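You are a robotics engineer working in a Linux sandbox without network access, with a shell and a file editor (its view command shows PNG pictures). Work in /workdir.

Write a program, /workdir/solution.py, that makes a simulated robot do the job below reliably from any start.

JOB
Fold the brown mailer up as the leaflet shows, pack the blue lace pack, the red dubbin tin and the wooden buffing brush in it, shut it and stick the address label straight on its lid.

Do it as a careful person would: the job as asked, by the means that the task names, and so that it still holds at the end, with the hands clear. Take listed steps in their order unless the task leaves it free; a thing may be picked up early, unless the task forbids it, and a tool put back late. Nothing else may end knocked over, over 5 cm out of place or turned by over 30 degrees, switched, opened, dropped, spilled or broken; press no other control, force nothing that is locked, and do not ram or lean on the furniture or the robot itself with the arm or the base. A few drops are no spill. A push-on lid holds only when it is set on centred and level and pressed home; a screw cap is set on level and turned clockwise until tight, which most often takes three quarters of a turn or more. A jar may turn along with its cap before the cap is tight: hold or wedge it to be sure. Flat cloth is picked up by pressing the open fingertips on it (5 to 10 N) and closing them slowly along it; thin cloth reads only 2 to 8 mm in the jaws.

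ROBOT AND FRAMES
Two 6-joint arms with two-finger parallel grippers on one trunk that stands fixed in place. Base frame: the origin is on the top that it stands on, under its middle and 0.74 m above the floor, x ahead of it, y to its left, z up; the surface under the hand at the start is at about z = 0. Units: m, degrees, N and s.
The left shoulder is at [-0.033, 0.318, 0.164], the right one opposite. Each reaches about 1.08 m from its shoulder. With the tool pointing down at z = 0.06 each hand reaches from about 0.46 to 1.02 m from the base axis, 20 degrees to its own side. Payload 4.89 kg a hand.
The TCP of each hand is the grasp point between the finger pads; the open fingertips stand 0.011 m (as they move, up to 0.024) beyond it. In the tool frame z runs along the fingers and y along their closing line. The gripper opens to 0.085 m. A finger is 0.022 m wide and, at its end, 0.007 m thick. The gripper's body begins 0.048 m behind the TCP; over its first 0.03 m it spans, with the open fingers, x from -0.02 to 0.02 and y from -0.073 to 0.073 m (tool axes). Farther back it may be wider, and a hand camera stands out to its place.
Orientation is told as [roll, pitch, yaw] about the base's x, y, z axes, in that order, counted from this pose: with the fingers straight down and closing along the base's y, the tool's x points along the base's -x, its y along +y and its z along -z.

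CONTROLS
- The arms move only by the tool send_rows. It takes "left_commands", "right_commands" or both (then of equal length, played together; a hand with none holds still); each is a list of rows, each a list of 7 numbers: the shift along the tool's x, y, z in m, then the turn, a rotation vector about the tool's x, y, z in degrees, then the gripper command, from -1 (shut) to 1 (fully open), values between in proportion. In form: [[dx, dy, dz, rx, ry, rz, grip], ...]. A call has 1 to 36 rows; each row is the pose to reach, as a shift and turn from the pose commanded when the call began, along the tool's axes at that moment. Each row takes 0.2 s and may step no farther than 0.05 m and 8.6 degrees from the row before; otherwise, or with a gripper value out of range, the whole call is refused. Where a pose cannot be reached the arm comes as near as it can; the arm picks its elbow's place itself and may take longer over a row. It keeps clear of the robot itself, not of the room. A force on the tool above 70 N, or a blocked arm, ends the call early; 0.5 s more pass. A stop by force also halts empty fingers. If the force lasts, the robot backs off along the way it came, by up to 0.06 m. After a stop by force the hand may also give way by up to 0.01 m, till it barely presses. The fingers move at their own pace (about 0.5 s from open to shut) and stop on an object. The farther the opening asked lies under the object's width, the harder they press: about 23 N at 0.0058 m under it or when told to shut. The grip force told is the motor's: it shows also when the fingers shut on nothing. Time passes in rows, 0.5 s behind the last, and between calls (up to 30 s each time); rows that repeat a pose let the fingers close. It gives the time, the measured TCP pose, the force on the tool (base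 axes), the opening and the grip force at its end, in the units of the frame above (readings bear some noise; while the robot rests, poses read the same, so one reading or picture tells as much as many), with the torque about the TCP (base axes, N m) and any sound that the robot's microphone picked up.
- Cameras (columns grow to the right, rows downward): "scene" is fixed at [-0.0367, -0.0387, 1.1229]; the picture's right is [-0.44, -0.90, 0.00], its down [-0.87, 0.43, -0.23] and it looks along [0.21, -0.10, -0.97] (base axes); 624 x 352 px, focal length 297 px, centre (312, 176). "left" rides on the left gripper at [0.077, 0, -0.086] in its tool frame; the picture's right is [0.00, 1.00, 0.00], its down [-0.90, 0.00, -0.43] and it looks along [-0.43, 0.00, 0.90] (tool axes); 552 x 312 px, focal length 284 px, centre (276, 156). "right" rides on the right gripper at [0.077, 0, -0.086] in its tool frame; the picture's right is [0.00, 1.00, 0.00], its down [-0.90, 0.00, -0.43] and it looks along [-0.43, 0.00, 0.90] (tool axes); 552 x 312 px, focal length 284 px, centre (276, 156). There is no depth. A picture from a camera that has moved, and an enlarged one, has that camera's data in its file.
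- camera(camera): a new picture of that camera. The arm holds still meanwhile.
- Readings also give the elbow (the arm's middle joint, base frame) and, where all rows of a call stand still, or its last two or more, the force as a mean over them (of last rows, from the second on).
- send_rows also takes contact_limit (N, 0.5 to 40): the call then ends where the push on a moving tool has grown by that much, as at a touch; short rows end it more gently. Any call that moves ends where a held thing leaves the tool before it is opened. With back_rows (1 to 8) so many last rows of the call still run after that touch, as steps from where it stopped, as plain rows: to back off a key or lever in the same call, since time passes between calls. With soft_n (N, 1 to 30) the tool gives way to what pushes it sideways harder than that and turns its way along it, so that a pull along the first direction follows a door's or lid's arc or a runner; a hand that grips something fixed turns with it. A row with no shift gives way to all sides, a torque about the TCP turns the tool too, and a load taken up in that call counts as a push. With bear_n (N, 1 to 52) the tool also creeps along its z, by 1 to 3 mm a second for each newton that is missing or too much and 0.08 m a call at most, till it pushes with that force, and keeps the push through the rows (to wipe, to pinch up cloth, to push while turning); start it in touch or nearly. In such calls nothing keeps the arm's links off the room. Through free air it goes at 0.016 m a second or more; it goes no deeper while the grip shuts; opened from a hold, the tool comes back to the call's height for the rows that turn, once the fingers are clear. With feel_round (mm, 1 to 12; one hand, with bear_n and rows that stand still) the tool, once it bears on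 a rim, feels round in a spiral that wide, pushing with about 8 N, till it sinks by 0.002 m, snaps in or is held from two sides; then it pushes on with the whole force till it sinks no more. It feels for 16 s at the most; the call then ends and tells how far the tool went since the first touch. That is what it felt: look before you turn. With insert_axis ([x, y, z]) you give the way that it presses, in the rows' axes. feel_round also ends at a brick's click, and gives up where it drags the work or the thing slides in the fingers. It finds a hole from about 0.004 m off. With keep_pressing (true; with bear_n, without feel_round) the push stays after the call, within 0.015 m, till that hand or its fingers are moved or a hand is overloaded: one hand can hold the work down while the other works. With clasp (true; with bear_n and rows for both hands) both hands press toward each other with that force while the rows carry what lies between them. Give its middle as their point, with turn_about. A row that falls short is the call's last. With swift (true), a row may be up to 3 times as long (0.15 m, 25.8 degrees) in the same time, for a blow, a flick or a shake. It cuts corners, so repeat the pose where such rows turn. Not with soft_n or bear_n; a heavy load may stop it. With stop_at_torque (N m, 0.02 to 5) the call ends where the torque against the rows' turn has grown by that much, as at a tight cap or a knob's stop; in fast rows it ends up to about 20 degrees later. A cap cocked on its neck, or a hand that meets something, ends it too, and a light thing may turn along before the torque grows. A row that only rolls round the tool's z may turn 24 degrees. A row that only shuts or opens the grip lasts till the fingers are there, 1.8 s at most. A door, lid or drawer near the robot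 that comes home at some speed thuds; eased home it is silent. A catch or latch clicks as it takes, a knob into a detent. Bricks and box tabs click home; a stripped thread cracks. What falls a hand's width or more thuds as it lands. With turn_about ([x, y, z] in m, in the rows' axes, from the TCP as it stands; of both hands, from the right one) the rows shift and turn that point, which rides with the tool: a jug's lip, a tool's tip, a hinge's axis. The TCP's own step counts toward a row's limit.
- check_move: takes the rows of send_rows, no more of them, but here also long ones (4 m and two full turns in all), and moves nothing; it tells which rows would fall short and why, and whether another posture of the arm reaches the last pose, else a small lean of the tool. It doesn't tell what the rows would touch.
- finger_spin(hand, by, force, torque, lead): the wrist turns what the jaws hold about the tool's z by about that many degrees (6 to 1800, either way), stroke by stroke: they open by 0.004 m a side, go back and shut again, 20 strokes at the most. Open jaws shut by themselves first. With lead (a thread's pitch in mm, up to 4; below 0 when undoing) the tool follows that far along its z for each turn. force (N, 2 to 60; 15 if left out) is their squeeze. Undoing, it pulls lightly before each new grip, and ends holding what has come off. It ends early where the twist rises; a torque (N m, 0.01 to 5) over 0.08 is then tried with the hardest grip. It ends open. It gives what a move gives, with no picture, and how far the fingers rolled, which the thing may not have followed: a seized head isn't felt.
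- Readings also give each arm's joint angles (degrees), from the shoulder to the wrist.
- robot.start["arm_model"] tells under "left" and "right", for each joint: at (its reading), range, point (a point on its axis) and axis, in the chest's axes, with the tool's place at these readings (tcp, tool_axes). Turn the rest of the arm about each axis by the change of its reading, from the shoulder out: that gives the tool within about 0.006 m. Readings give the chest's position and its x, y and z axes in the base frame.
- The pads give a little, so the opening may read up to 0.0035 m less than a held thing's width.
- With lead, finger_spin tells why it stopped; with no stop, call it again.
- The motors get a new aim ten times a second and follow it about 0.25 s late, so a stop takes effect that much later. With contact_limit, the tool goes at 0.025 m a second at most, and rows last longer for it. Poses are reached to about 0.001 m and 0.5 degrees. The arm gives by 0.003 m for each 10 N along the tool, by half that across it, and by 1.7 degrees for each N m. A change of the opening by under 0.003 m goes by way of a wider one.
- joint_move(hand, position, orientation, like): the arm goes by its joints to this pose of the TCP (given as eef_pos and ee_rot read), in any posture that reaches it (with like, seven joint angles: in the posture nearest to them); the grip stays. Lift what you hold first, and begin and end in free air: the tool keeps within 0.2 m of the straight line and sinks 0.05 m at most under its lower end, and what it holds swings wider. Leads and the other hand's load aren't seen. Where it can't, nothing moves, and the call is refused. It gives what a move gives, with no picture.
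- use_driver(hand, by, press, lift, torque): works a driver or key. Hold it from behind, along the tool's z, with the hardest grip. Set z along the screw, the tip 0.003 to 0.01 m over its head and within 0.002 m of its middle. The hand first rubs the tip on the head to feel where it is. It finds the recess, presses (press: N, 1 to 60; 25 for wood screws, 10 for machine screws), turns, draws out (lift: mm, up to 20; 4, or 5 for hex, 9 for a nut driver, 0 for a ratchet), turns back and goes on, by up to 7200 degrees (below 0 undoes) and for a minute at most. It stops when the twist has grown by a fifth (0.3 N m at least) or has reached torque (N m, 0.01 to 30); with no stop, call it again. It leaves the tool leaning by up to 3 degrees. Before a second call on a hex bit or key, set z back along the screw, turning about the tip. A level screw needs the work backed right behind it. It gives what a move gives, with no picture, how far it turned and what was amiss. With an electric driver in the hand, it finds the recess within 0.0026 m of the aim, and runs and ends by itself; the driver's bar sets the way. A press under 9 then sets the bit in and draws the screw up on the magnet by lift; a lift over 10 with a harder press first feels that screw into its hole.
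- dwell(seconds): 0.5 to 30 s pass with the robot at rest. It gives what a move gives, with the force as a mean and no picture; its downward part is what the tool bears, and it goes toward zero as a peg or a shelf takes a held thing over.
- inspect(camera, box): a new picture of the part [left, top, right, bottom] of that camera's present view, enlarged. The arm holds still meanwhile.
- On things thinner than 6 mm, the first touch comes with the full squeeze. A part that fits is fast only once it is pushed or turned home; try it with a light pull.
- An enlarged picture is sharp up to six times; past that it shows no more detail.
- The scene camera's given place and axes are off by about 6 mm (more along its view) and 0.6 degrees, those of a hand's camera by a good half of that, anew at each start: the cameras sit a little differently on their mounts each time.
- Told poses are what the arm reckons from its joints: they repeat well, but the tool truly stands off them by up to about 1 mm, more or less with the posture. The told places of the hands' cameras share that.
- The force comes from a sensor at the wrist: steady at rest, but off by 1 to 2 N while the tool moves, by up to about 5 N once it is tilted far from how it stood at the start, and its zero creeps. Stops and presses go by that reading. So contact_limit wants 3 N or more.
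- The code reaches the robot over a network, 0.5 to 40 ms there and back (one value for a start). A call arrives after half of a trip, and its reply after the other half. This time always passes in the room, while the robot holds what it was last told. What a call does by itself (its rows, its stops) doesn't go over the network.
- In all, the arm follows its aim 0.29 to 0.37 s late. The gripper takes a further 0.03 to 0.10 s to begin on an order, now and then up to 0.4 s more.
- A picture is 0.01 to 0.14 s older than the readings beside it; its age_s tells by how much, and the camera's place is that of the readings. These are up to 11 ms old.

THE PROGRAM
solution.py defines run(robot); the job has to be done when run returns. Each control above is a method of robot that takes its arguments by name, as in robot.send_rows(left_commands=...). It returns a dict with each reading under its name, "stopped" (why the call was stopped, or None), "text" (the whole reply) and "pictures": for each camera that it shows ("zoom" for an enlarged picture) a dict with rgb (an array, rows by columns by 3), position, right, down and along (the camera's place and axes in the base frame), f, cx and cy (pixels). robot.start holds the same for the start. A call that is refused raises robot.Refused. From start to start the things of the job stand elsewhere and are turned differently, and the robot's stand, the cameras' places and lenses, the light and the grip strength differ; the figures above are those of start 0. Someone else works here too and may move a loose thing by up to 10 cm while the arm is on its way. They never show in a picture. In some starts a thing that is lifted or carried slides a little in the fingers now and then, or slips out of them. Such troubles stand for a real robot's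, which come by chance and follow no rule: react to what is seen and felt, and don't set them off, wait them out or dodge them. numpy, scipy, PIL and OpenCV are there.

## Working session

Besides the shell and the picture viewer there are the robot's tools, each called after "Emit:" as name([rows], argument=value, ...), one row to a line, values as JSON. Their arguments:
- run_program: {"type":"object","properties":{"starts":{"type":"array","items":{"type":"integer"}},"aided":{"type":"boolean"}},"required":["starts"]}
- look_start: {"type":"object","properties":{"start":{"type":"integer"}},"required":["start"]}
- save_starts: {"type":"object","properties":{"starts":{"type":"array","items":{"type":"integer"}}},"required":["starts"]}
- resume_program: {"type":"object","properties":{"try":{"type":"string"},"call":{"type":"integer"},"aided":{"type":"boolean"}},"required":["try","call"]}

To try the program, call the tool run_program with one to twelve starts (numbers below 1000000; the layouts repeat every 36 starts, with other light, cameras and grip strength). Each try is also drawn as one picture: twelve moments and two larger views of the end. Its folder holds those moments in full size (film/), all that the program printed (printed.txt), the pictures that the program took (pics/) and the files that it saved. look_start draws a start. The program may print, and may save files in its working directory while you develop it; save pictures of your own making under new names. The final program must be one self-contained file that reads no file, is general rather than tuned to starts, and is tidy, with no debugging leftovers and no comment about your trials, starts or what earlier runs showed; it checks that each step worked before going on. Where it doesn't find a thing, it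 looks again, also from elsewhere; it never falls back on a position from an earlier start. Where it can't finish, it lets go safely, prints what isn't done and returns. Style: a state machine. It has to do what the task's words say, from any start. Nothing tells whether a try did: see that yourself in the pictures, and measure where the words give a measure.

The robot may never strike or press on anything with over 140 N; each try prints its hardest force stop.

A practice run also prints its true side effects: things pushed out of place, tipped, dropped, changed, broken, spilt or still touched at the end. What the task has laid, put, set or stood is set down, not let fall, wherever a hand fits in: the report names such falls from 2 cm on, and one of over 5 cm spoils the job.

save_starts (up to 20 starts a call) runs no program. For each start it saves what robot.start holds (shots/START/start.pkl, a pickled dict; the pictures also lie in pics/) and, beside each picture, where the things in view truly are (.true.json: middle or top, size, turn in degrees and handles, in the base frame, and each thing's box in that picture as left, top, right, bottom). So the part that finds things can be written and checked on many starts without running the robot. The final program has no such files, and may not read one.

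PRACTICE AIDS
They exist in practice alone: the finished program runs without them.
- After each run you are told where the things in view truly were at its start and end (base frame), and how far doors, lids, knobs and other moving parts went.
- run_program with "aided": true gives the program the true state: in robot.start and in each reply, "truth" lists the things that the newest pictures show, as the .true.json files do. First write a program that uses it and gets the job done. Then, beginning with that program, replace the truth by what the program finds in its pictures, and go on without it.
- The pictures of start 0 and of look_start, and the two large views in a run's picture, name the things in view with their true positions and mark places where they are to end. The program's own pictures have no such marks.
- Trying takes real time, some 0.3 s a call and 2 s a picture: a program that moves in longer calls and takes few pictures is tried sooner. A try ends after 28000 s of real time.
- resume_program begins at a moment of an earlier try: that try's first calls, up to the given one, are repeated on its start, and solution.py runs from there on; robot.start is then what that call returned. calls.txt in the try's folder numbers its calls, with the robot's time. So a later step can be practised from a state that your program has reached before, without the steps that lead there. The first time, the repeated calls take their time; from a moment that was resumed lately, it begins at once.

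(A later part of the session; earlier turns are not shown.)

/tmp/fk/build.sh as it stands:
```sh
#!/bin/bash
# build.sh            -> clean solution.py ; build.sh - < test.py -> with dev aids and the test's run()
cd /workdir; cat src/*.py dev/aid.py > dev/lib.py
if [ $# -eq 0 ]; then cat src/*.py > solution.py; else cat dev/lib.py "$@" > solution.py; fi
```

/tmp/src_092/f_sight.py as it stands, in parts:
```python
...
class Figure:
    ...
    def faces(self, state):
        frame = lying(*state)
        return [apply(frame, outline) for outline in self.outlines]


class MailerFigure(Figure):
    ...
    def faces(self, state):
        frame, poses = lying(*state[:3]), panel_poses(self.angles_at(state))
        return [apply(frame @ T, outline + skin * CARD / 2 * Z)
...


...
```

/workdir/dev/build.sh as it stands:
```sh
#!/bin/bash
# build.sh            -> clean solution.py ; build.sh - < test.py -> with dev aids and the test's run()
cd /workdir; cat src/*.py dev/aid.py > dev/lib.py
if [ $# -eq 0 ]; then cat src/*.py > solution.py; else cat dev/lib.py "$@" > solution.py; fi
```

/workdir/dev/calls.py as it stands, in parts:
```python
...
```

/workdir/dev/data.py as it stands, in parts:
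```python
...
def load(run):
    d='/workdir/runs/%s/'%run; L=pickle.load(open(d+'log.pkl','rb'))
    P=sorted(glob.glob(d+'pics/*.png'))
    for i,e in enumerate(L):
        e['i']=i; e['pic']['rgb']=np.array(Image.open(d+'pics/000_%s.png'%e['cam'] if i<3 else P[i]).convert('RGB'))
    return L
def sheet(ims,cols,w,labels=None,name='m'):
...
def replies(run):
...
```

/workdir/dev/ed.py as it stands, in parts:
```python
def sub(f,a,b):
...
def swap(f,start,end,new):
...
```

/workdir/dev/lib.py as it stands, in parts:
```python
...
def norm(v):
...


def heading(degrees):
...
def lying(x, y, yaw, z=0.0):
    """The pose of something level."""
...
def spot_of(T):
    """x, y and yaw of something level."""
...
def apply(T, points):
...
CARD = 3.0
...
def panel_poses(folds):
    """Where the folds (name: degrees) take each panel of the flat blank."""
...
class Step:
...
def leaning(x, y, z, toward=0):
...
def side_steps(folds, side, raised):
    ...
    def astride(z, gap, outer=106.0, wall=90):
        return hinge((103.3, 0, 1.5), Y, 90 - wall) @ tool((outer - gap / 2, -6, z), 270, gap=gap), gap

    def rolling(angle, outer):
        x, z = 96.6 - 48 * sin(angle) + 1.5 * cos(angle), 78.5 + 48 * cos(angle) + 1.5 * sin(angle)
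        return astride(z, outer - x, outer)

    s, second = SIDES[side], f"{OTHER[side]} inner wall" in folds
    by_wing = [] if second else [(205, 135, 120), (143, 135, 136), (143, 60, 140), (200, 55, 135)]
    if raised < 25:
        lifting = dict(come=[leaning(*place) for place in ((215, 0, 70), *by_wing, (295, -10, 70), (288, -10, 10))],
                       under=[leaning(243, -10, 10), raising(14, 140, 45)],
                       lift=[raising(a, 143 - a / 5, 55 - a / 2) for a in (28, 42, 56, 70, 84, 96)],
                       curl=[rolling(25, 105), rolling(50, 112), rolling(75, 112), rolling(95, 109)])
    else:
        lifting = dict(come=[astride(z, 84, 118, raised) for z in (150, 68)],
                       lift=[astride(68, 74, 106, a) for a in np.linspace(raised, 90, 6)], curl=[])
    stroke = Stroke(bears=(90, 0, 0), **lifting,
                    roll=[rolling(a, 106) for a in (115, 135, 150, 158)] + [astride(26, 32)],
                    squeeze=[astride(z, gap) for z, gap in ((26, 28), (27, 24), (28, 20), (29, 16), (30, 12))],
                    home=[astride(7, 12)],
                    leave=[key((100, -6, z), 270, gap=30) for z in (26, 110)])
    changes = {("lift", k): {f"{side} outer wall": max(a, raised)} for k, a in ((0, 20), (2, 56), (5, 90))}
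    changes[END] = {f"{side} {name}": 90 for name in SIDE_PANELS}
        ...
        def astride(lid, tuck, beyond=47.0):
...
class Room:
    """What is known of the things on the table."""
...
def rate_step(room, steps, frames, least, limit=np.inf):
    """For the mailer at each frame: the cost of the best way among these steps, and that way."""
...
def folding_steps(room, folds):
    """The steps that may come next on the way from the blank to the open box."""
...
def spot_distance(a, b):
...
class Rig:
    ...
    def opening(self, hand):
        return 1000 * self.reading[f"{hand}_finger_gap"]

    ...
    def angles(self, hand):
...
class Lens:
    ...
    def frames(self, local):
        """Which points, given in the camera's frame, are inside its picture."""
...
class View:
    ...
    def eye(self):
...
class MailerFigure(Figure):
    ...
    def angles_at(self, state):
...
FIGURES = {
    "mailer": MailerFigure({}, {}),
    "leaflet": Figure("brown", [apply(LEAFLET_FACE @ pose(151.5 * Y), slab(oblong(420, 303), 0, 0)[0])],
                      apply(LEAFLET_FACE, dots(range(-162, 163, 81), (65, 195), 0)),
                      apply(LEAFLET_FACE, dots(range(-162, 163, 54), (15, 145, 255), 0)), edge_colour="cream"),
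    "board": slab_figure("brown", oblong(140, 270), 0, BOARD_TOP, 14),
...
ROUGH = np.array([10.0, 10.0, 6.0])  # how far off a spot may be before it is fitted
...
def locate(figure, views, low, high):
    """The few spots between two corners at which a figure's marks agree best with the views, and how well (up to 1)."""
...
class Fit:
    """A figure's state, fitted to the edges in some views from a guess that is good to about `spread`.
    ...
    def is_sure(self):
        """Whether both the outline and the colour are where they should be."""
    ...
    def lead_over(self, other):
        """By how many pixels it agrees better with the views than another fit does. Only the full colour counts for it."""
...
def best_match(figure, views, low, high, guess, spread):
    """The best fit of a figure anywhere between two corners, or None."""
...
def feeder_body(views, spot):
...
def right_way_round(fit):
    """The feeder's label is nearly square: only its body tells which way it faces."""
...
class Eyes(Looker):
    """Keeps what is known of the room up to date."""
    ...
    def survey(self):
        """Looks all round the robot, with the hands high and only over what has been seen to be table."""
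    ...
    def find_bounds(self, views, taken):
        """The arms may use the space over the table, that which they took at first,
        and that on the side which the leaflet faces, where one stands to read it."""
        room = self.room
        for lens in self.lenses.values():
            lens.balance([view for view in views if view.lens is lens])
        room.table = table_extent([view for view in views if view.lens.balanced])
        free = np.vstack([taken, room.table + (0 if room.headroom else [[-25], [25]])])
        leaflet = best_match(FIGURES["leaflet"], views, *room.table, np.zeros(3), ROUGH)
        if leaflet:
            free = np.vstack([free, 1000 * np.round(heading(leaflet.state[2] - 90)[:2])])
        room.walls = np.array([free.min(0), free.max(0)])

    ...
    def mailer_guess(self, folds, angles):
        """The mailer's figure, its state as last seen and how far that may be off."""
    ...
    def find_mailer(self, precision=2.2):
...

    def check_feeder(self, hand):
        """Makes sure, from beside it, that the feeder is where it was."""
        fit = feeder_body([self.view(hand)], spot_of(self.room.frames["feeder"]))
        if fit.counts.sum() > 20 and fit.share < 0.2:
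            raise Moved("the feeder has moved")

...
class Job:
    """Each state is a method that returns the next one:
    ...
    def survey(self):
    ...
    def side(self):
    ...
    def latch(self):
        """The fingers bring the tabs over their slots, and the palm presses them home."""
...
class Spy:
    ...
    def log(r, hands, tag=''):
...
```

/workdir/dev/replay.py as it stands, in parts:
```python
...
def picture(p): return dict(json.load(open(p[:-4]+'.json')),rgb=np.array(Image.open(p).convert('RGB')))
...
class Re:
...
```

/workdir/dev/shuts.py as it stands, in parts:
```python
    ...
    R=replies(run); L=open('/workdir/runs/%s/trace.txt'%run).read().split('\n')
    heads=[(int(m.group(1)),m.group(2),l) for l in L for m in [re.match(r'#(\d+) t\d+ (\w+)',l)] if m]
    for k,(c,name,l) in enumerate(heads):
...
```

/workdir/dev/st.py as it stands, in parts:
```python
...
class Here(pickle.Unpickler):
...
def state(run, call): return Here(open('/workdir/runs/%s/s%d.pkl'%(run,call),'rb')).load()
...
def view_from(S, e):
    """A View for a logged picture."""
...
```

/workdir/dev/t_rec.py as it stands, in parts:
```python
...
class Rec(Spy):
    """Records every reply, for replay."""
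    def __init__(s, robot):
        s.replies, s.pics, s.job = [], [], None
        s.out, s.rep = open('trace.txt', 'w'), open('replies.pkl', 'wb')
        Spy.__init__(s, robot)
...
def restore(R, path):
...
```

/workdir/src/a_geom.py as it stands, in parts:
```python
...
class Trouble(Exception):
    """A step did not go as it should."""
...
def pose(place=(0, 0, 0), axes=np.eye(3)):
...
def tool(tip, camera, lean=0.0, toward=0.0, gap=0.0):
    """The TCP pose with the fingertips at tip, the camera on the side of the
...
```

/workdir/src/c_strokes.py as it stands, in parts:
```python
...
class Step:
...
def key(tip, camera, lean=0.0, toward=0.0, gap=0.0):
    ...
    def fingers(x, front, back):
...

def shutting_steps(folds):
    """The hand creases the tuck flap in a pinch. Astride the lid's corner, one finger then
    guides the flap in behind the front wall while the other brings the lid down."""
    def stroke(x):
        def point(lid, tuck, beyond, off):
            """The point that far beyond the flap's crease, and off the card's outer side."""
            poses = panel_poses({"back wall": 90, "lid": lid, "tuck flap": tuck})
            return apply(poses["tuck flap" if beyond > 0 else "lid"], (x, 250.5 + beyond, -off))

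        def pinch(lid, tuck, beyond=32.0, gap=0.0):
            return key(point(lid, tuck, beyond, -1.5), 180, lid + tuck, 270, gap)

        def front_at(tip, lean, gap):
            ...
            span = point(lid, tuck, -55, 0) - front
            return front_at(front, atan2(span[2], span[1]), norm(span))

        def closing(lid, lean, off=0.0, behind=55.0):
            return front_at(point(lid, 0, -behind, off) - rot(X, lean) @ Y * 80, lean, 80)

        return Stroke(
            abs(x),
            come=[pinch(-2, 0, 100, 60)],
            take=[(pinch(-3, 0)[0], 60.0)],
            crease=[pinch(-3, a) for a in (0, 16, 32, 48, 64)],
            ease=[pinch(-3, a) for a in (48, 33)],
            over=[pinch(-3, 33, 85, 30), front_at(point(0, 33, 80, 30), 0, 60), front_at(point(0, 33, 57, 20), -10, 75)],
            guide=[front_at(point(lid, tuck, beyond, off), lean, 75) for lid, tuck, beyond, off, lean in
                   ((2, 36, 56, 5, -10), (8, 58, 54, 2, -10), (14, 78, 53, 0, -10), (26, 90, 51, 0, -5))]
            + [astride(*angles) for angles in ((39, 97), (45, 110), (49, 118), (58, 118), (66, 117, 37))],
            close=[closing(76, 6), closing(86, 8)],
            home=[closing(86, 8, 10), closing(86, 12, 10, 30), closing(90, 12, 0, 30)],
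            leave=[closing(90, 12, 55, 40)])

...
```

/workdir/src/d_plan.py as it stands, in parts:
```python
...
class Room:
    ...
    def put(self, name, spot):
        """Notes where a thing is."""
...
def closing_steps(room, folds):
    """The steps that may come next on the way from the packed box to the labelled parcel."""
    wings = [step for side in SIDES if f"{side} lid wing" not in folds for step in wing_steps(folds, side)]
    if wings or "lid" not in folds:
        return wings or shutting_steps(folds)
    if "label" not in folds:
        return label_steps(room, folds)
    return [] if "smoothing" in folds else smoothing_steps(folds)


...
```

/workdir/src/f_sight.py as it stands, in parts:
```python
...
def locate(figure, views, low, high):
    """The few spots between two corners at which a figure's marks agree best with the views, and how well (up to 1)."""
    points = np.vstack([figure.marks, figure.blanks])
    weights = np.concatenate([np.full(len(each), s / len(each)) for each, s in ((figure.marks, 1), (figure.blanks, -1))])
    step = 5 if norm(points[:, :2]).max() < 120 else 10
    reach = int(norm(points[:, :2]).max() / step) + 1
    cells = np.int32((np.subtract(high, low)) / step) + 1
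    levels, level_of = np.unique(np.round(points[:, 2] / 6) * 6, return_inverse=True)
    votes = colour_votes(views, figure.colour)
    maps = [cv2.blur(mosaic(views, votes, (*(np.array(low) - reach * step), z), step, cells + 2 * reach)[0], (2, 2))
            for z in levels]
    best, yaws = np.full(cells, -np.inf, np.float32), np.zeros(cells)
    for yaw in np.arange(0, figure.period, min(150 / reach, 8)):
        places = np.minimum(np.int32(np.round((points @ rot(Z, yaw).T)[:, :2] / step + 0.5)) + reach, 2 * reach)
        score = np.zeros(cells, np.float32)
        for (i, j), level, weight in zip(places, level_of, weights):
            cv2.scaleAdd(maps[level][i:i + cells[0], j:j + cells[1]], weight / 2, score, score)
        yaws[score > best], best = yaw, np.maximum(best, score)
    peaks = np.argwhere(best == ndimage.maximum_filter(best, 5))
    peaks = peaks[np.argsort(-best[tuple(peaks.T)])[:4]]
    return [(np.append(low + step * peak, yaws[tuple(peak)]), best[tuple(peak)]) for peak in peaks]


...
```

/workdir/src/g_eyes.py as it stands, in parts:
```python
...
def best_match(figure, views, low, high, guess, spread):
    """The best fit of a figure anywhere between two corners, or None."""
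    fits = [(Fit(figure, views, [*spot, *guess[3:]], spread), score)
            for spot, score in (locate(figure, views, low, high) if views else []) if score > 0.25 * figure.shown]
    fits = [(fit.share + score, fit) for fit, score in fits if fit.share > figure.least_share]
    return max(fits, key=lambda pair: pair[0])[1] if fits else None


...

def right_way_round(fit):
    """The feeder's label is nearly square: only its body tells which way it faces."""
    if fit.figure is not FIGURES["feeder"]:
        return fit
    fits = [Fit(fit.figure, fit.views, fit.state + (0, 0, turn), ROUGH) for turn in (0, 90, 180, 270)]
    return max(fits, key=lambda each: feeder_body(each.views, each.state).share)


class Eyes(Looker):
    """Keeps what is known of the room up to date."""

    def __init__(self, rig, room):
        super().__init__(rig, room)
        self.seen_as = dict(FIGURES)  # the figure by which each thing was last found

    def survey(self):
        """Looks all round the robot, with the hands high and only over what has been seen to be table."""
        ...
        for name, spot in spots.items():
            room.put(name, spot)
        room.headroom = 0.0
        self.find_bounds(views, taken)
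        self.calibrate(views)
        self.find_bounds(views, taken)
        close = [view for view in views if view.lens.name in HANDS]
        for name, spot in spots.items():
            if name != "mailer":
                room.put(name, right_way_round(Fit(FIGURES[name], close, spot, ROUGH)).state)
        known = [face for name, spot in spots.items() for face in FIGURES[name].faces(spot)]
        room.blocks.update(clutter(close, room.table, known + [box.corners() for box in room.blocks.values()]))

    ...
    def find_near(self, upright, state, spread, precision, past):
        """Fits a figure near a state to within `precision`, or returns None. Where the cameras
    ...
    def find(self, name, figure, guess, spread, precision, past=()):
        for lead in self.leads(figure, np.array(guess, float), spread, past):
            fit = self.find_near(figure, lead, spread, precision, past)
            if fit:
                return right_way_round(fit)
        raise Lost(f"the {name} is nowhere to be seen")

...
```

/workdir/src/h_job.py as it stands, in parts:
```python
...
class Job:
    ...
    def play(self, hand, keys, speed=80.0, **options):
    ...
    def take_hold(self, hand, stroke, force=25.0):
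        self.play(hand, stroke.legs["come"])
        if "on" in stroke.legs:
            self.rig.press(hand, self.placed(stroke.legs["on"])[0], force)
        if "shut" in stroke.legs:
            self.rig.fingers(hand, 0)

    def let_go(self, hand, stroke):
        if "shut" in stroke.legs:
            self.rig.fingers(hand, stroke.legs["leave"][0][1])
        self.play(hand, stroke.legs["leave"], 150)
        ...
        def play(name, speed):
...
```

```bash
cd /workdir/dev; cp -r ../src /tmp/src_v1; python - <<'E'
from ed import *
sub('c_strokes.py','''    by_wing = [] if second else [(205, 135, 120), (143, 135, 136), (143, 60, 140), (200, 55, 135)]
    if raised < 25:
        lifting = dict(come=[leaning(*place) for place in ((215, 0, 70), *by_wing, (295, -10, 70), (288, -10, 10))],
''','''    by_wing = [leaning(*place) for place in ((205, 135, 120), (143, 135, 136), *2 * [(143, 52, 140)], (200, 50, 135))]
    if raised < 25:
        lifting = dict(come=[leaning(215, 0, 70), *by_wing * (not second), leaning(295, -10, 70), leaning(288, -10, 10)],
''')
sub('c_strokes.py','''dict(come=[astride(z, 84, 118, raised) for z in (150, 68)],''','''dict(come=by_wing + [astride(z, 84, 118, raised) for z in (150, 68)],''')
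sub('g_eyes.py','''        leaflet = best_match(FIGURES["leaflet"], views, *room.table, np.zeros(3), ROUGH)
        if leaflet:
            free = np.vstack([free, 1000 * np.round(heading(leaflet.state[2] - 90)[:2])])
''','''        leaflet = "leaflet" not in room.frames and best_match(FIGURES["leaflet"], views, *room.table, np.zeros(3), ROUGH)
        facing = lying(*leaflet.state) if leaflet else room.frames.get("leaflet")
        if facing is not None:
            free = np.vstack([free, -1000 * np.round(facing[:2, 1])])
''')
E
cat > t_side.py <<'E'
def run(robot):
    import types
    m = sys.modules[Room.__module__] = types.ModuleType(Room.__module__); m.__dict__.update(globals())
    R = Rec(robot); j = restore(R, '/workdir/dev/rp/185_plan.pkl' if robot.start['clock'] > T185 else '/workdir/dev/rp/139_side.pkl')
    room = j.room; room.shunned = []; j.eyes.find_mailer()
    j.way = rate_step(room, [s for s in folding_steps(room, room.folds) if s.name == 'side'], room.mailer[None], 0)[1][0]
    j.side()
    j.latch()
E
sed -n '139p;185p' ../runs/095_start263/calls.txt
cat > surv.py <<'E'
"""surv.py RUN: pickles the survey's views at discover"""
import sys,pickle,lib
from lib import *
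from replay import *
run=sys.argv[1]; lib.Rig=FRig; R=Re(run); j=Job(R); R.eyes=j.eyes
def disc(name,figure,views):
    pickle.dump((views,j.room.table),open('/tmp/rp/views_%s.pkl'%run[-3:],'wb')); sys.exit()
j.eyes.discover=disc; j.survey()
E
./build.sh; (OMP_NUM_THREADS=1 python surv.py 095_start255 > /tmp/surv255.txt 2>&1 &)
```

```text
139 304.5 s camera
185 373.8 s camera
```

```bash
cd /workdir/dev; sed -i 's/T185/350/' t_side.py; ./build.sh dev/t_rec.py dev/t_side.py
```

```text
(no output)
```

Emit:
resume_program(try="095_start263", call=185, aided=true)

```text
start 263: the program ran to its end; ended at 407 s after 29 calls; force stops 0; side effects: none; picture: runs/100_start263/film.png
truly, at the start (base frame, m): brown mailer middle [0.183, -0.243, 0.002], turned 114.0 degrees; blue lace pack middle [0.174, 0.279, 0.018], turned -168.0 degrees; brown mailer inside top [0.179, -0.245, 0.003], turned 114.0 degrees; red dubbin tin middle [0.194, 0.192, 0.018], turned -172.0 degrees; wooden buffing brush middle [0.224, 0.106, 0.019], turned -161.0 degrees; address label middle [0.221, -0.58, 0.075], turned 83.0 degrees; brown mailer left inner wall middle [0.273, -0.449, 0.002], turned to 0.0 degrees (shut 90.0, open 0.0); label feeder middle [0.185, -0.576, 0.038], turned 83.0 degrees; brown mailer left wall top middle [0.257, -0.411, 0.002], turned to 0.0 degrees (shut 90.0, open 0.0); brown mailer left front ear middle [0.322, -0.32, 0.002], turned to -0.0 degrees (shut 90.0, open 0.0); brown mailer left outer wall middle [0.24, -0.373, 0.002], turned to -0.0 degrees (shut 90.0, open 0.0)
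truly, at the end (base frame, m): brown mailer middle [0.3, -0.206, 0.002], turned -115.0 degrees; brown mailer inside top [0.303, -0.208, 0.003], turned -115.0 degrees; red dubbin tin middle [0.194, 0.192, 0.018], turned -172.0 degrees; wooden buffing brush middle [0.224, 0.106, 0.019], turned -161.0 degrees; address label middle [0.221, -0.58, 0.075], turned 83.0 degrees; brown mailer left wall top middle [0.342, -0.115, 0.079], turned to 80.1 degrees (shut 90.0, open 0.0); brown mailer left lid wing middle [0.417, -0.127, 0.135], turned to 0.6 degrees (shut 90.0, open 0.0); brown mailer front wall middle [0.246, -0.181, 0.04], turned to 90.1 degrees (shut 90.0, open 0.0); brown mailer left inner wall middle [0.341, -0.119, 0.042], turned to 99.3 degrees (shut 90.0, open 0.0); brown mailer left outer wall middle [0.344, -0.112, 0.04], turned to 89.7 degrees (shut 90.0, open 0.0); brown mailer left back ear middle [0.375, -0.131, 0.041], turned to 89.5 degrees (shut 90.0, open 0.0); brown mailer right front ear middle [0.186, -0.291, 0.039], turned to -15.2 degrees (shut 90.0, open 0.0); brown mailer lid middle [0.365, -0.237, 0.135], turned to 0.6 degrees (shut 90.0, open 0.0); brown mailer back wall middle [0.357, -0.233, 0.04], turned to 83.9 degrees (shut 90.0, open 0.0); brown mailer tuck flap middle [0.373, -0.24, 0.227], turned to 1.1 degrees (shut 90.0, open 0.0); brown mailer right lid wing middle [0.314, -0.346, 0.135], turned to 0.4 degrees (shut 90.0, open 0.0)
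truly, parts that move: brown mailer left inner wall turns from 90 (shut) to 0 (open) degrees: 0 at the start, 0 to 119.2 on the way, 99.3 at the end; brown mailer left wall top turns from 90 (shut) to 0 (open) degrees: 0 at the start, 0 to 81.1 on the way, 80.1 at the end; brown mailer left front ear turns from 90 (shut) to 0 (open) degrees: -0 at the start, -0 to 86.8 on the way, 86.8 at the end; brown mailer left outer wall turns from 90 (shut) to 0 (open) degrees: -0 at the start, -0 to 90.3 on the way, 89.7 at the end; brown mailer front wall turns from 90 (shut) to 0 (open) degrees: 88 at the start, 88 to 90.8 on the way, 90.1 at the end; brown mailer right front ear turns from 90 (shut) to 0 (open) degrees: -15.2 at the start, -15.2 to -15.2 on the way, -15.2 at the end; brown mailer lid turns from 90 (shut) to 0 (open) degrees: 0.2 at the start, 0.2 to 0.9 on the way, 0.6 at the end; brown mailer back wall turns from 90 (shut) to 0 (open) degrees: 82.5 at the start, 82 to 86 on the way, 83.9 at the end
```

```bash
cd /workdir/dev; python calls.py 100_start263 0 40; cat /tmp/surv255.txt; ls /tmp/rp; cat > fd.py <<'E'
import sys,pickle
from lib import *
V=lambda v:','.join('%.0f'%x for x in v)
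for n in sys.argv[1:]:
    views,table=pickle.load(open('/tmp/rp/views_%s.pkl'%n,'rb')); print(n,V(table.ravel()),len(views))
    for name in ('feeder',):
        figure=FIGURES[name]
        for spot,score in locate(figure,views,*table):
            f=Fit(figure,views,spot,ROUGH); g=right_way_round(f)
            print(' ',name,V(spot),'score %.2f share %.2f sure %d n %d'%(score,f.share,f.is_sure(),f.counts.sum()),V(f.state),'->',V(g.state),'%.2f body %.2f'%(g.share,feeder_body(views,g.state).share))
E
python fd.py 255
```

```text
#0 t374 M(300,-205,-115) l(-147,-15,280 g85 F0,-0,-0) r(39,-68,99 g60 F-1,0,-0) fw=88 bw=82 rfe=-15 rbe=-16 lfe=87 liw=71  
#1 t375 M(300,-205,-115) l(-147,-15,280 g85 F0,-0,-0) r(39,-68,99 g60 F-0,0,0)  
#8 t377 M(300,-205,-115) l(-147,-15,280 g85 F1,-0,-0) r(39,-68,100 g60 F-0,0,-0)  
#9 t380 M(300,-205,-115) l(-205,136,120 g0 F0,-2,-0) r(38,-68,100 g60 F-0,-0,-0) lbe=81 lwt=38  
#12 t382 M(300,-205,-115) l(-205,136,120 g0 F0,-2,-1) r(41,-59,44 g60 F0,-0,0)  
#13 t384 M(300,-206,-115) l(-206,135,120 g0 F-0,-2,-1) r(40,-59,38 g3 F0,-0,0) fw=90  
#17 t389 M(300,-206,-115) l(-123,-6,70 g84 F0,-2,-1) r(40,-59,38 g3 F0,0,0) bw=86 lbe=83 low=49  
#18 t390 M(300,-206,-115) l(-68,-6,68 g74 F-1,-0,0) r(40,-59,38 g3 F1,-0,1) bw=84 lbe=90 low=90  
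#19 t394 M(300,-206,-115) l(-89,-6,26 g32 F0,-1,0) r(40,-59,38 g3 F0,0,0) lwt=54 liw=102  
#20 t396 M(300,-206,-115) l(-99,-6,29 g12 F1,-1,-1) r(39,-59,38 g3 F-0,1,1) lwt=59 liw=118  
#21 t397 M(300,-206,-115) l(-99,-6,29 g9 F-2,-0,-1) r(40,-59,38 g3 F2,-0,1) lwt=60  
#22 t399 M(300,-206,-115) l(-100,-5,7 g9 F-6,-4,20) r(40,-59,38 g3 F1,-0,0) lwt=81 liw=100  click, click
#23 t400 M(300,-206,-115) l(-100,-5,7 g9 F-7,-6,25) r(40,-59,38 g3 F1,0,0)  
#24 t401 M(299,-207,-115) l(-101,-4,8 g9 F-3,-0,1) r(39,-59,38 g3 F3,0,0)  
#25 t402 M(300,-206,-115) l(-99,-4,9 g30 F-1,-1,1) r(40,-59,38 g3 F1,0,0)  
#26 t404 M(300,-206,-115) l(-100,-6,26 g30 F0,-0,-1) r(40,-59,38 g3 F-0,0,-0)  
#27 t405 M(300,-206,-115) l(-100,-6,110 g30 F0,-1,-0) r(40,-59,38 g3 F0,0,-0)  
#28 t406 M(300,-206,-115) l(-100,-6,110 g30 F0,-1,-0) r(40,-59,44 g60 F-0,0,-0)  
#29 t407 M(300,-206,-115) l(-100,-6,110 g30 F0,-1,-0) r(40,-69,100 g60 F-0,1,-0)  
095_start255
095_start258
095_start261
095_start263
views_255.pkl
255 -415,-810,395,1120 14
  feeder -285,1050,90 score 0.50 share 0.47 sure 1 n 124 -286,1051,90 -> -286,1052,270 0.47 body 0.20
  feeder -255,1055,90 score 0.46 share 0.47 sure 1 n 124 -268,1052,90 -> -276,1052,270 0.47 body 0.20
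  feeder 215,10,68 score 0.45 share 0.47 sure 1 n 283 198,-16,72 -> 197,-18,72 0.48 body 0.61
  feeder 205,-15,352 score 0.45 share 0.39 sure 1 n 290 200,-14,342 -> 197,-18,432 0.48 body 0.61
```

```bash
cd /workdir/dev; head -c 1500 folded.py; echo; echo ----; ls -d ../runs/08[5-9]* ../runs/09[0-4]* | xargs -n1 basename | tr '\n' ' '
```

```text
"""folded.py RUN CALL: replay sees_folded"""
from data import *
from st import *
import sys
def replay(run,call,draw=False):
    L=load(run); S=state(run,call); room=S['room']; result=S['job']['way'].step.result
    es=[e for e in L if call<e['call']<=call+12 and 'sees_folded' in e['tag']]
    views=[view_from(S,e) for e in es]; n=sum('views_of' in e['tag'] for e in es)
    ey=Eyes.__new__(Eyes); ey.room=room
    guesses=[ey.mailer_guess({**room.folds, **result}, {**room.angles, **result})]
    for share in (0.5,0):
        partly={name: share*angle+(1-share)*room.angles.get(name,0) for name,angle in result.items()}
        guesses.append(ey.mailer_guess(room.folds,{**room.angles,**partly}))
    for seen in (views[:n],views[:n+1],views[n:])[:len(views)-n+1]:
        fits=[Fit(f,seen,g,s) for f,g,s in guesses]
        print(run[-3:],call,' | '.join('%s %.2f%s %d'%(','.join('%.0f'%x for x in f.state[3:]),f.share,'s'*int(f.is_sure()),f.lead_over(fits[0])) for f in fits))
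    ims=[]
    for e,v in zip(es,views):
        im=e['pic']['rgb'].copy()
        for f,c in zip(fits[::2],((0,255,0),(255,0,0))):
            m=v.silhouette(f.figure.faces(f.state)); cs,_=cv2.findContours(np.uint8(m),cv2.RETR_LIST,cv2.CHAIN_APPROX_NONE); cv2.drawContours(im,cs,-1,c,1)
        ims.append(im)
    if draw: sheet(ims[-4:]+[np.uint8(255*np.dstack([v.colour('brown')*(0.4+0.6*v.open)]*3)) for v in views[-4:]],4,350)
if __name__=='__main__': replay(sys.argv[1],int(sys.argv[2]),True)

----
085_start150 085_start154 085_start155 085_start157 085_start162 085_start166 085_start167 085_start168 085_start169 085_start171 085_start172 085_start178 086_start150 086_start166 086_start167 086_start171 087_start192 087_start205 088_start194 088_start195 088_start196 088_start197 088_start200 088_start204 088_start207 088_start208 088_start209 088_start210 088_start211 088_start212 089_start216 089_start218 089_start222 089_start226 089_start227 089_start231 089_start243 089_start245 089_start246 089_start247 089_start249 089_start250 090_start249 091_start26 092_start219 092_start220 092_start223 092_start229 092_start234 092_start235 092_start237 092_start238 092_start239 092_start240 092_start241 092_start244 093_start220 093_start238 094_start220 
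```

```bash
cd /workdir/dev; cat st.py | head -20; cat > fd2.py <<'E'
import sys,pickle,glob,os
from lib import *
from data import *
from st import *
V=lambda v:','.join('%.0f'%x for x in v)
for run in sys.argv[1:]:
    L=load(run); first=min(int(os.path.basename(p)[1:-4]) for p in glob.glob('/workdir/runs/%s/s*.pkl'%run)); S=state(run,first); room=S['room']
    for l in S['lenses'].values(): l.offset=np.eye(4); l.wobble=12. if l.name=='scene' else 4.
    es=[e for e in L if e['call']<=first and 'aim' in e and 'calibrate' not in e['tag']]
    views=[view_from(S,e) for e in es]; true=spot_of(room.frames['feeder']); figure=FIGURES['feeder']; out=''
    for spot,score in locate(figure,views,*room.table):
        f=Fit(figure,views,spot,ROUGH); g=right_way_round(f)
        out+=' | %s %.2f %.2f b%.2f'%('TRUE' if spot_distance(g.state,true)<15 else 'near' if norm(g.state[:2]-true[:2])<100 else 'far ',score,g.share,feeder_body(views,g.state).share)
    print(run[-3:],out,flush=True)
E
export OMP_NUM_THREADS=1; (timeout 100 python fd2.py $(ls ../runs | grep 089_) > /tmp/a.txt 2>&1 &) ; timeout 100 python fd2.py $(ls ../runs | grep 092_); sleep 2; cat /tmp/a.txt
```

```text
"""state(run, call): the pickled job state"""
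import pickle, lib
class Here(pickle.Unpickler):
    def find_class(s, m, n): return getattr(lib,n) if hasattr(lib,n) and not m.startswith(('numpy', 'builtins')) else super().find_class(m, n)
def state(run, call): return Here(open('/workdir/runs/%s/s%d.pkl'%(run,call),'rb')).load()
from lib import *
def view_from(S, e):
    """A View for a logged picture."""
    arms={h:arm_shape(h,joints(h,e['aim'][h],12),e['gap'][h])[1] for h in HANDS}; kept={h:BESIDE_LENS|(h!=e['cam']) for h in HANDS}
    return View(S['lenses'][e['cam']],e['pic'],np.vstack([MAST_BALLS]+[arms[h][kept[h]] for h in HANDS]),np.concatenate([MAST_RADII]+[ARM_RADII[kept[h]] for h in HANDS]))
219  | TRUE 0.51 0.30 b0.35 | far  0.49 0.07 b0.00 | far  0.47 0.10 b0.03 | far  0.43 0.06 b0.04
220  | TRUE 0.74 0.67 b0.65 | far  0.57 0.21 b0.14 | far  0.55 0.21 b0.04 | far  0.55 0.27 b0.13
223  | far  0.50 0.15 b0.02 | TRUE 0.46 0.67 b0.71 | far  0.45 0.31 b0.05 | far  0.45 0.15 b0.03
229  | far  0.55 0.21 b0.08 | far  0.55 0.23 b0.10 | far  0.55 0.22 b0.10 | TRUE 0.54 0.70 b0.71
234  | TRUE 0.70 0.69 b0.65 | far  0.59 0.23 b0.01 | far  0.52 0.27 b0.03 | far  0.50 0.27 b0.02
235  | TRUE 0.57 0.64 b0.72 | far  0.47 0.24 b0.06 | far  0.47 0.26 b0.04 | far  0.46 0.20 b0.04
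237  | TRUE 0.67 0.59 b0.71 | far  0.60 0.29 b0.11 | far  0.59 0.22 b0.15 | far  0.58 0.24 b0.04
238  | TRUE 0.60 0.48 b0.66 | far  0.50 0.23 b0.05 | far  0.48 0.25 b0.06 | far  0.46 0.25 b0.06
239  | TRUE 0.69 0.48 b0.65 | far  0.55 0.30 b0.10 | far  0.49 0.37 b0.04 | far  0.44 0.13 b0.17
240  | TRUE 0.69 0.48 b0.66 | TRUE 0.55 0.48 b0.66 | far  0.50 0.42 b0.12 | far  0.49 0.32 b0.13
241  | TRUE 0.61 0.62 b0.68 | far  0.60 0.21 b0.05 | far  0.57 0.22 b0.04 | far  0.56 0.24 b0.04
244  | far  0.52 0.30 b0.09 | far  0.48 0.05 b0.05 | TRUE 0.48 0.61 b0.67 | far  0.47 0.14 b0.03
216  | TRUE 0.54 0.58 b0.67 | far  0.51 0.26 b0.05 | TRUE 0.46 0.57 b0.67 | far  0.44 0.25 b0.13
218  | TRUE 0.59 0.62 b0.63 | far  0.51 0.21 b0.12 | far  0.50 0.29 b0.06 | far  0.47 0.06 b0.04
222  | TRUE 0.73 0.83 b0.67 | far  0.55 0.37 b0.12 | far  0.54 0.31 b0.16 | far  0.51 0.26 b0.11
226  | TRUE 0.66 0.61 b0.66 | far  0.50 0.28 b0.08 | far  0.44 0.22 b0.05 | far  0.44 0.29 b0.04
227  | TRUE 0.64 0.65 b0.69 | far  0.44 0.07 b0.07 | far  0.42 0.17 b0.09 | far  0.41 0.31 b0.12
231  | TRUE 0.52 0.54 b0.49 | far  0.47 0.23 b0.01 | far  0.44 0.06 b0.04 | far  0.42 0.05 b0.04
243  | TRUE 0.64 0.80 b0.83 | far  0.58 0.24 b0.10 | TRUE 0.58 0.80 b0.85 | TRUE 0.55 0.80 b0.83
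245  | TRUE 0.53 0.51 b0.66 | TRUE 0.42 0.51 b0.66 | far  0.41 0.04 b0.02 | far  0.41 0.37 b0.02
246  | TRUE 0.81 0.86 b0.56 | far  0.55 0.20 b0.01 | far  0.54 0.19 b0.01 | far  0.52 0.17 b0.01
247  | far  0.59 0.23 b0.14 | TRUE 0.59 0.70 b0.58 | far  0.56 0.18 b0.17 | far  0.55 0.18 b0.06
249  | TRUE 0.77 0.62 b0.71 | far  0.39 0.11 b0.07 | far  0.39 0.23 b0.04 | far  0.38 0.14 b0.03
250  | TRUE 0.60 0.69 b0.80 | far  0.53 0.34 b0.08 | TRUE 0.48 0.69 b0.81 | far  0.45 0.21 b0.08
```

```bash
cd /workdir/dev; cat > fd3.py <<'E'
import sys,pickle,glob,os,re
from lib import *
from data import *
from st import *
V=lambda v:','.join('%.0f'%x for x in v)
for run in sys.argv[1:]:
    d='/workdir/runs/%s/'%run
    heads=[(int(m.group(1)),m.group(2),l) for l in open(d+'trace.txt') for m in [re.match(r'#(\d+) t\d+ (\w+)',l)] if m]
    L=pickle.load(open(d+'log.pkl','rb')); P=sorted(glob.glob(d+'pics/*.png')); R=replies(run); out=''
    for k,(c,name,l) in enumerate(heads):
        if name=='peel':
            S=state(run,heads[k-1][0]); es=[]
            for i,e in enumerate(L):
                if c<e['call']<=heads[k+1][0] and 'check_feeder' not in e['tag']:
                    e['pic']['rgb']=np.array(Image.open(P[i]).convert('RGB')); es.append(e)
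            views=[view_from(S,e) for e in es]; f=Fit(FIGURES['feeder'],views,spot_of(S['room'].frames['feeder']),ROUGH)
            out+=' peel %.2f b%.2f'%(f.share,feeder_body(views,f.state).share)
        if name=='shut':
            S=state(run,heads[k-1][0]); A=S['room'].angles; T={}
            for r in R[:c+1]:
                for t in r.get('truth') or []: T[t['name'].replace('brown mailer ','')]=t.get('now')
            N=('back wall','lid','tuck flap'); y=lambda a:apply(panel_poses({n:a.get(n,0) or 0 for n in N})['tuck flap'],(0,321,1.5))[1]-66
            hand='left' if 'shut l' in l else 'right'
            out+=' shut seen %s y%.0f true %s y%.0f gaps %s'%(V([A.get(n,0) for n in N]),y(A),V([T.get(n,0) for n in N]),y(T),' '.join('%.1f'%(1000*r[hand+'_finger_gap']) for r in R[c:heads[k+1][0]] if hand+'_finger_gap' in r and r[hand+'_finger_gap']<0.01))
    print(run[-3:],out,flush=True)
E
export OMP_NUM_THREADS=1; (timeout 100 python fd3.py $(ls ../runs | grep 089_) > /tmp/a.txt 2>&1 &) ; timeout 100 python fd3.py $(ls ../runs | grep 092_); sleep 1; cat /tmp/a.txt; python - <<'E'
from st import *
for f in ('387_plan','408_plan','415_plan','440_shut'):
    S=Here(open('/tmp/rp/095_start258/%s.pkl'%f,'rb')).load(); print(f,{n:round(S['room'].angles.get(n,0)) for n in ('back wall','lid','tuck flap')})
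E
```

```text
219  shut seen 90,-1,3 y-9 true 91,-1,1 y-9 gaps 2.8 3.2 3.2 3.2 peel 0.71 b0.69 peel 0.77 b0.67
220  shut seen 92,-2,1 y-9 true 91,-1,1 y-9 gaps 3.2 2.9 2.9 2.9 peel 0.68 b0.56
223  shut seen 91,-1,-1 y-8 true 91,-1,1 y-8 gaps 3.2 2.8 2.8 2.8 peel 0.49 b0.57
229  shut seen 92,-2,1 y-9 true 91,-1,1 y-9 gaps 3.2 2.9 2.9 3.2 peel 0.86 b0.69
234  shut seen 91,4,1 y-29 true 91,5,1 y-27 gaps 3.3 3.3 3.3 3.3 peel 0.69 b0.63
235  shut seen 91,3,3 y-25 true 90,5,1 y-25 gaps 3.2 2.8 2.8 3.2 peel 0.56 b0.64
237  shut seen 91,-2,1 y-9 true 91,-1,1 y-8 gaps 3.2 2.8 2.8 2.8 peel 0.77 b0.71
238  shut seen 91,-1,1 y-9 true 91,-1,1 y-9 gaps 3.3 2.7 2.7 2.7 peel 0.50 b0.56
239  shut seen 92,-1,1 y-11 true 91,-0,1 y-11 gaps 2.8 3.2 3.2 2.8 peel 0.89 b0.47
240  shut seen 92,-2,1 y-10 true 91,-1,1 y-9 gaps 3.2 2.7 2.7 3.2 peel 0.55 b0.48
241  shut seen 91,-1,-3 y-8 true 91,-1,1 y-9 gaps 2.8 3.2 2.8 3.2 peel 0.78 b0.65
244  shut seen 92,-2,1 y-11 true 91,-1,1 y-10 gaps 3.2 3.2 3.2 3.2 peel 0.47 b0.47
216  shut seen 88,4,-2 y-8 true 91,-1,1 y-8 gaps 2.8 2.8 2.8 3.2 peel 0.62 b0.56
218  shut seen 91,-1,-1 y-8 true 91,-1,1 y-9 gaps 3.3 3.3 3.3 3.3 peel 0.44 b0.58
222  shut seen 91,-2,1 y-8 true 91,-1,0 y-8 gaps 3.3 3.3 3.3 2.7 peel 0.79 b0.61
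226  shut seen 92,-2,0 y-9 true 91,-1,1 y-8 gaps 2.9 3.2 3.2 3.2 peel 0.56 b0.65
227  shut seen 91,-1,-0 y-10 true 91,-1,1 y-9 gaps 3.2 3.2 3.2 2.8 peel 0.69 b0.55
231  shut seen 95,-6,3 y-14 true 91,-0,1 y-11 gaps 3.1 2.9 2.9 2.9 peel 0.58 b0.31
243  shut seen 90,2,-5 y-9 true 91,-1,1 y-9 gaps 3.3 3.3 3.3 3.3 peel 0.76 b0.68
245  shut seen 92,-2,1 y-10 true 91,-1,1 y-9 gaps 3.2 2.7 2.7 3.2 peel 0.59 b0.42
246  shut seen 91,-1,1 y-11 true 91,-1,1 y-10 gaps 3.0 2.7 2.7 3.0 peel 0.67 b0.42
247  shut seen 92,-2,40 y-54 true 91,-1,-1 y-7 gaps 2.9 3.2 3.2 2.9 peel 0.68 b0.41
249 
250  shut seen 92,-2,-0 y-9 true 91,-1,1 y-9 gaps 3.3 2.6 2.6 3.3 peel 0.56 b0.54
387_plan {'back wall': 88, 'lid': 7, 'tuck flap': -6}
408_plan {'back wall': 91, 'lid': 4, 'tuck flap': 5}
415_plan {'back wall': 91, 'lid': 4, 'tuck flap': 5}
440_shut {'back wall': 90, 'lid': 3, 'tuck flap': 0}
```

```bash
cd /workdir/dev; python - <<'E'
from ed import *
sub('g_eyes.py','''    fits = [(fit.share + score, fit) for fit, score in fits if fit.share > figure.least_share]
''','''    fits = [(confirmed(fit), score) for fit, score in fits if fit.share > figure.least_share]
    fits = [(fit.share + score, fit) for fit, score in fits if fit]
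''')
swap('g_eyes.py','def right_way_round','class Eyes','''def confirmed(fit):
    """A fit, the right way round, or None. The feeder's label is nearly square, and any light patch
    beside a dark one looks like it: only the body tells whether the feeder is there and which way it faces."""
    if fit is None or fit.figure is not FIGURES["feeder"]:
        return fit
    fits = [Fit(fit.figure, fit.views, fit.state + (0, 0, turn), ROUGH) for turn in (0, 90, 180, 270)]
    for each in fits:
        each.share = feeder_body(each.views, each.state).share
    return max((each for each in fits if each.share > 0.23), key=lambda each: each.share, default=None)


''')
sub('g_eyes.py','''            if name != "mailer":
                room.put(name, right_way_round(Fit(FIGURES[name], close, spot, ROUGH)).state)
''','''            fit = name != "mailer" and confirmed(Fit(FIGURES[name], close, spot, ROUGH))
            if fit:
                room.put(name, fit.state)
''')
sub('g_eyes.py','''            fit = self.find_near(figure, lead, spread, precision, past)
            if fit:
                return right_way_round(fit)
''','''            fit = confirmed(self.find_near(figure, lead, spread, precision, past))
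            if fit:
                return fit
''')
sub('f_sight.py','''[:4]]
    return [(np.append''','''[:4 + int(best.size * step ** 2 / 200000)]]
    return [(np.append''')
sub('f_sight.py','The few spots between two corners at which a figure\'s marks agree best with the views, and how well (up to 1).','The spots between two corners at which a figure\'s marks agree best with the views, and how well (up to 1).')
sub('c_strokes.py','''def shutting_steps(folds):
    """The hand creases the tuck flap in a pinch. Astride the lid's corner, one finger then
    guides the flap in behind the front wall while the other brings the lid down."""''','''def shutting_steps(folds, ajar, bent):
    """The hand takes the tuck flap, with the lid `ajar` and the flap `bent` by so much, and creases it. Astride
    the lid's corner, one finger then guides the flap in behind the front wall while the other brings the lid down."""''')
sub('c_strokes.py','''            return key(point(lid, tuck, beyond, -1.5), 180, lid + tuck, 270, gap)
''','''            grip = tool(point(lid, tuck, 32, -1.5), 180, min(lid + tuck, 80), 270, gap)
            return grip @ pose((32 - beyond) * Z), gap
''')
sub('c_strokes.py','''            come=[pinch(-2, 0, 100, 60)],
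            take=[(pinch(-3, 0)[0], 60.0)],
            crease=[pinch(-3, a) for a in (0, 16, 32, 48, 64)],
''','''            come=[pinch(ajar, bent, 100, 84)],
            take=[(pinch(ajar, bent)[0], 84.0)],
            crease=[pinch(a, bent) for a in np.arange(ajar, -3, -15)[1:]]
            + [pinch(-3, a) for a in np.linspace(bent, 64, 5)],
''')
sub('d_plan.py','''        return wings or shutting_steps(folds)
''','''        seen = [room.angles.get(name, 0) for name in ("lid", "tuck flap")]
        untouched = seen[0] < 12 and all(name != "shut" for name, _, _ in room.shunned)
        return wings or shutting_steps(folds, *((2, 0) if untouched else seen))
''')
sub('h_job.py','''        rig.fingers(hand, 0)
        self.play(hand, legs["crease"], 40)
''','''        rig.fingers(hand, 0)
        if rig.opening(hand) < CARD / 2:
            raise Trouble("the fingers did not get the tuck flap")
        self.play(hand, legs["crease"], 40)
''')
E
grep -n "def tool" -A14 ../src/a_geom.py; grep -n "def finger_length" -A5 ../src/a_geom.py; python - <<'E'
import pickle
for e in pickle.load(open('/tmp/rp/095_start258/log.pkl','rb')):
    if e['call']>440: print(e['call'],e['cam'],e['tag'])
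E
```

```text
159:def tool(tip, camera, lean=0.0, toward=0.0, gap=0.0):
160-    """The TCP pose with the fingertips at tip, the camera on the side of the
161-    heading `camera`, and the hand leaning toward the heading `toward`."""
162-    axes = rot(heading(toward + 90), lean) @ rot(Z, camera - 180) @ DOWN
163-    return pose(np.asarray(tip, float) - finger_length(gap) * axes[:, 2], axes)
164-
165-
166-def joints(hand, T, slack=0.0):
167-    """Joint angles for TCP poses; NaN where they are out of range by more than the slack."""
168-    if hand == "left":
169-        T = FLIP_Y @ T @ FLIP_Y
170-    wrist = T[..., :3, 3] - HAND * T[..., :3, 2] - SHOULDER
171-    with np.errstate(invalid="ignore"):
172-        out = np.sqrt(wrist[..., 0] ** 2 + wrist[..., 1] ** 2 - WRIST_ASIDE ** 2)
173-        q1 = wrap(atan2(wrist[..., 1], wrist[..., 0]) - atan2(WRIST_ASIDE, out))
154:def finger_length(gap):
155-    """How far the fingertips stand beyond the TCP at this opening."""
156-    return 24.2 - 57 * (0.996 - np.sqrt(1 - (np.asarray(gap) / 114 - 0.0906) ** 2))
157-
158-
159-def tool(tip, camera, lean=0.0, toward=0.0, gap=0.0):
448 left shut/begin/check_mailer/views_of
449 right shut/begin/check_mailer/views_of
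454 left shut/begin/check_mailer/views_of
455 right shut/begin/check_mailer/views_of
480 scene verify/sees_folded/views_of
481 left verify/sees_folded/views_of
482 right verify/sees_folded/views_of
484 right peel/look_at
485 scene peel/find_thing/find/find_near/views_of
488 right peel/check_feeder
496 scene deliver/find_mailer/find/find_near/views_of
497 left deliver/find_mailer/find/find_near/views_of
498 right deliver/find_mailer/find/find_near/views_of
507 left verify/find_stuck_label/look_at
508 scene find_stuck_label/find_mailer/find/find_near/views_of
509 right find_stuck_label/find_mailer/find/find_near/views_of
512 left smooth/check_mailer/views_of
```

```bash
cd /workdir/dev; ./build.sh; cat > sh2.py <<'E'
from st import *
from replay import picture
from data import sheet
S=Here(open('/tmp/rp/095_start258/455_verify.pkl','rb')).load(); room=S['room']; result=S['job']['way'].step.result
E={e['call']:dict(e,pic=picture(e['path'])) for e in pickle.load(open('/tmp/rp/095_start258/log.pkl','rb')) if e['call']>470}
ey=Eyes.__new__(Eyes); ey.room=room
guesses=[ey.mailer_guess({**room.folds, **result}, {**room.angles, **result})]
for partly in ({'lid':45,'tuck flap':45},{'lid':0,'tuck flap':0},{'lid':55,'tuck flap':0},{'lid':75,'tuck flap':45}):
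    guesses.append(ey.mailer_guess(room.folds,{**room.angles,**partly}))
for calls in ((480,481,482),(480,481,482,507),(497,507),(496,497,507),(508,509,507)):
    seen=[view_from(S,E[c]) for c in calls]
    fits=[Fit(f,seen,g,s) for f,g,s in guesses]
    print(calls,' | '.join('%s %.2f%s %d'%(','.join('%.0f'%f.figure.angles_at(f.state)[n] for n in ('lid','tuck flap')),f.share,'s'*int(f.is_sure()),f.lead_over(fits[0])) for f in fits))
cs=(480,481,482,497,507,509); sheet([E[c]['pic']['rgb'] for c in cs],3,400,cs)
E
python sh2.py; python fd.py 255 2>&1 | tail -1; python - <<'E'
import pickle,time
from lib import *
views,table=pickle.load(open('/tmp/rp/views_255.pkl','rb'))
for n,f in FIGURES.items():
    t=time.time(); fit=best_match(f,views,*table,np.zeros(3),ROUGH); print(n,fit and fit.state.round(),fit and round(fit.share,2),round(time.time()-t,1))
E
```

```text
(480, 481, 482) 90,90 0.73s 0 | 48,19 0.84s 1031 | 5,0 0.76s -17149 | 60,-14 0.92s 1836 | 63,45 0.82s -20762
(480, 481, 482, 507) 90,90 0.68s 0 | 54,39 0.67s 1119 | 6,-3 0.69s -19920 | 61,-16 0.83s 20449 | 67,9 0.75s -6535
(497, 507) 89,90 0.76s 0 | 76,4 0.99s 17685 | 3,12 0.54 1098 | 77,-8 0.93s 17679 | 80,0 0.83s 17500
(496, 497, 507) 89,90 0.74s 0 | 70,7 0.83s 18132 | 3,6 0.77s -2712 | 73,-13 0.89s 18168 | 73,1 0.87s 18185
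(508, 509, 507) 88,90 0.69s 0 | 71,1 0.93s 15652 | 3,0 0.62s -57994 | 71,-3 0.95s 17138 | 72,1 0.93s 15657
NameError: name 'right_way_round' is not defined
mailer [213. 370. 104.] 0.93 1.1
leaflet [-163.  361.   81.] 0.57 0.8
board [ 80. 804. 134.] 0.97 1.3
feeder [197. -18.  72.] 0.61 1.9
lace pack [145. 867.  40.] 0.75 0.4
dubbin tin [ 76. 808.  -4.] 0.83 0.5
buffing brush [ 16. 742.  47.] 0.9 0.8
```

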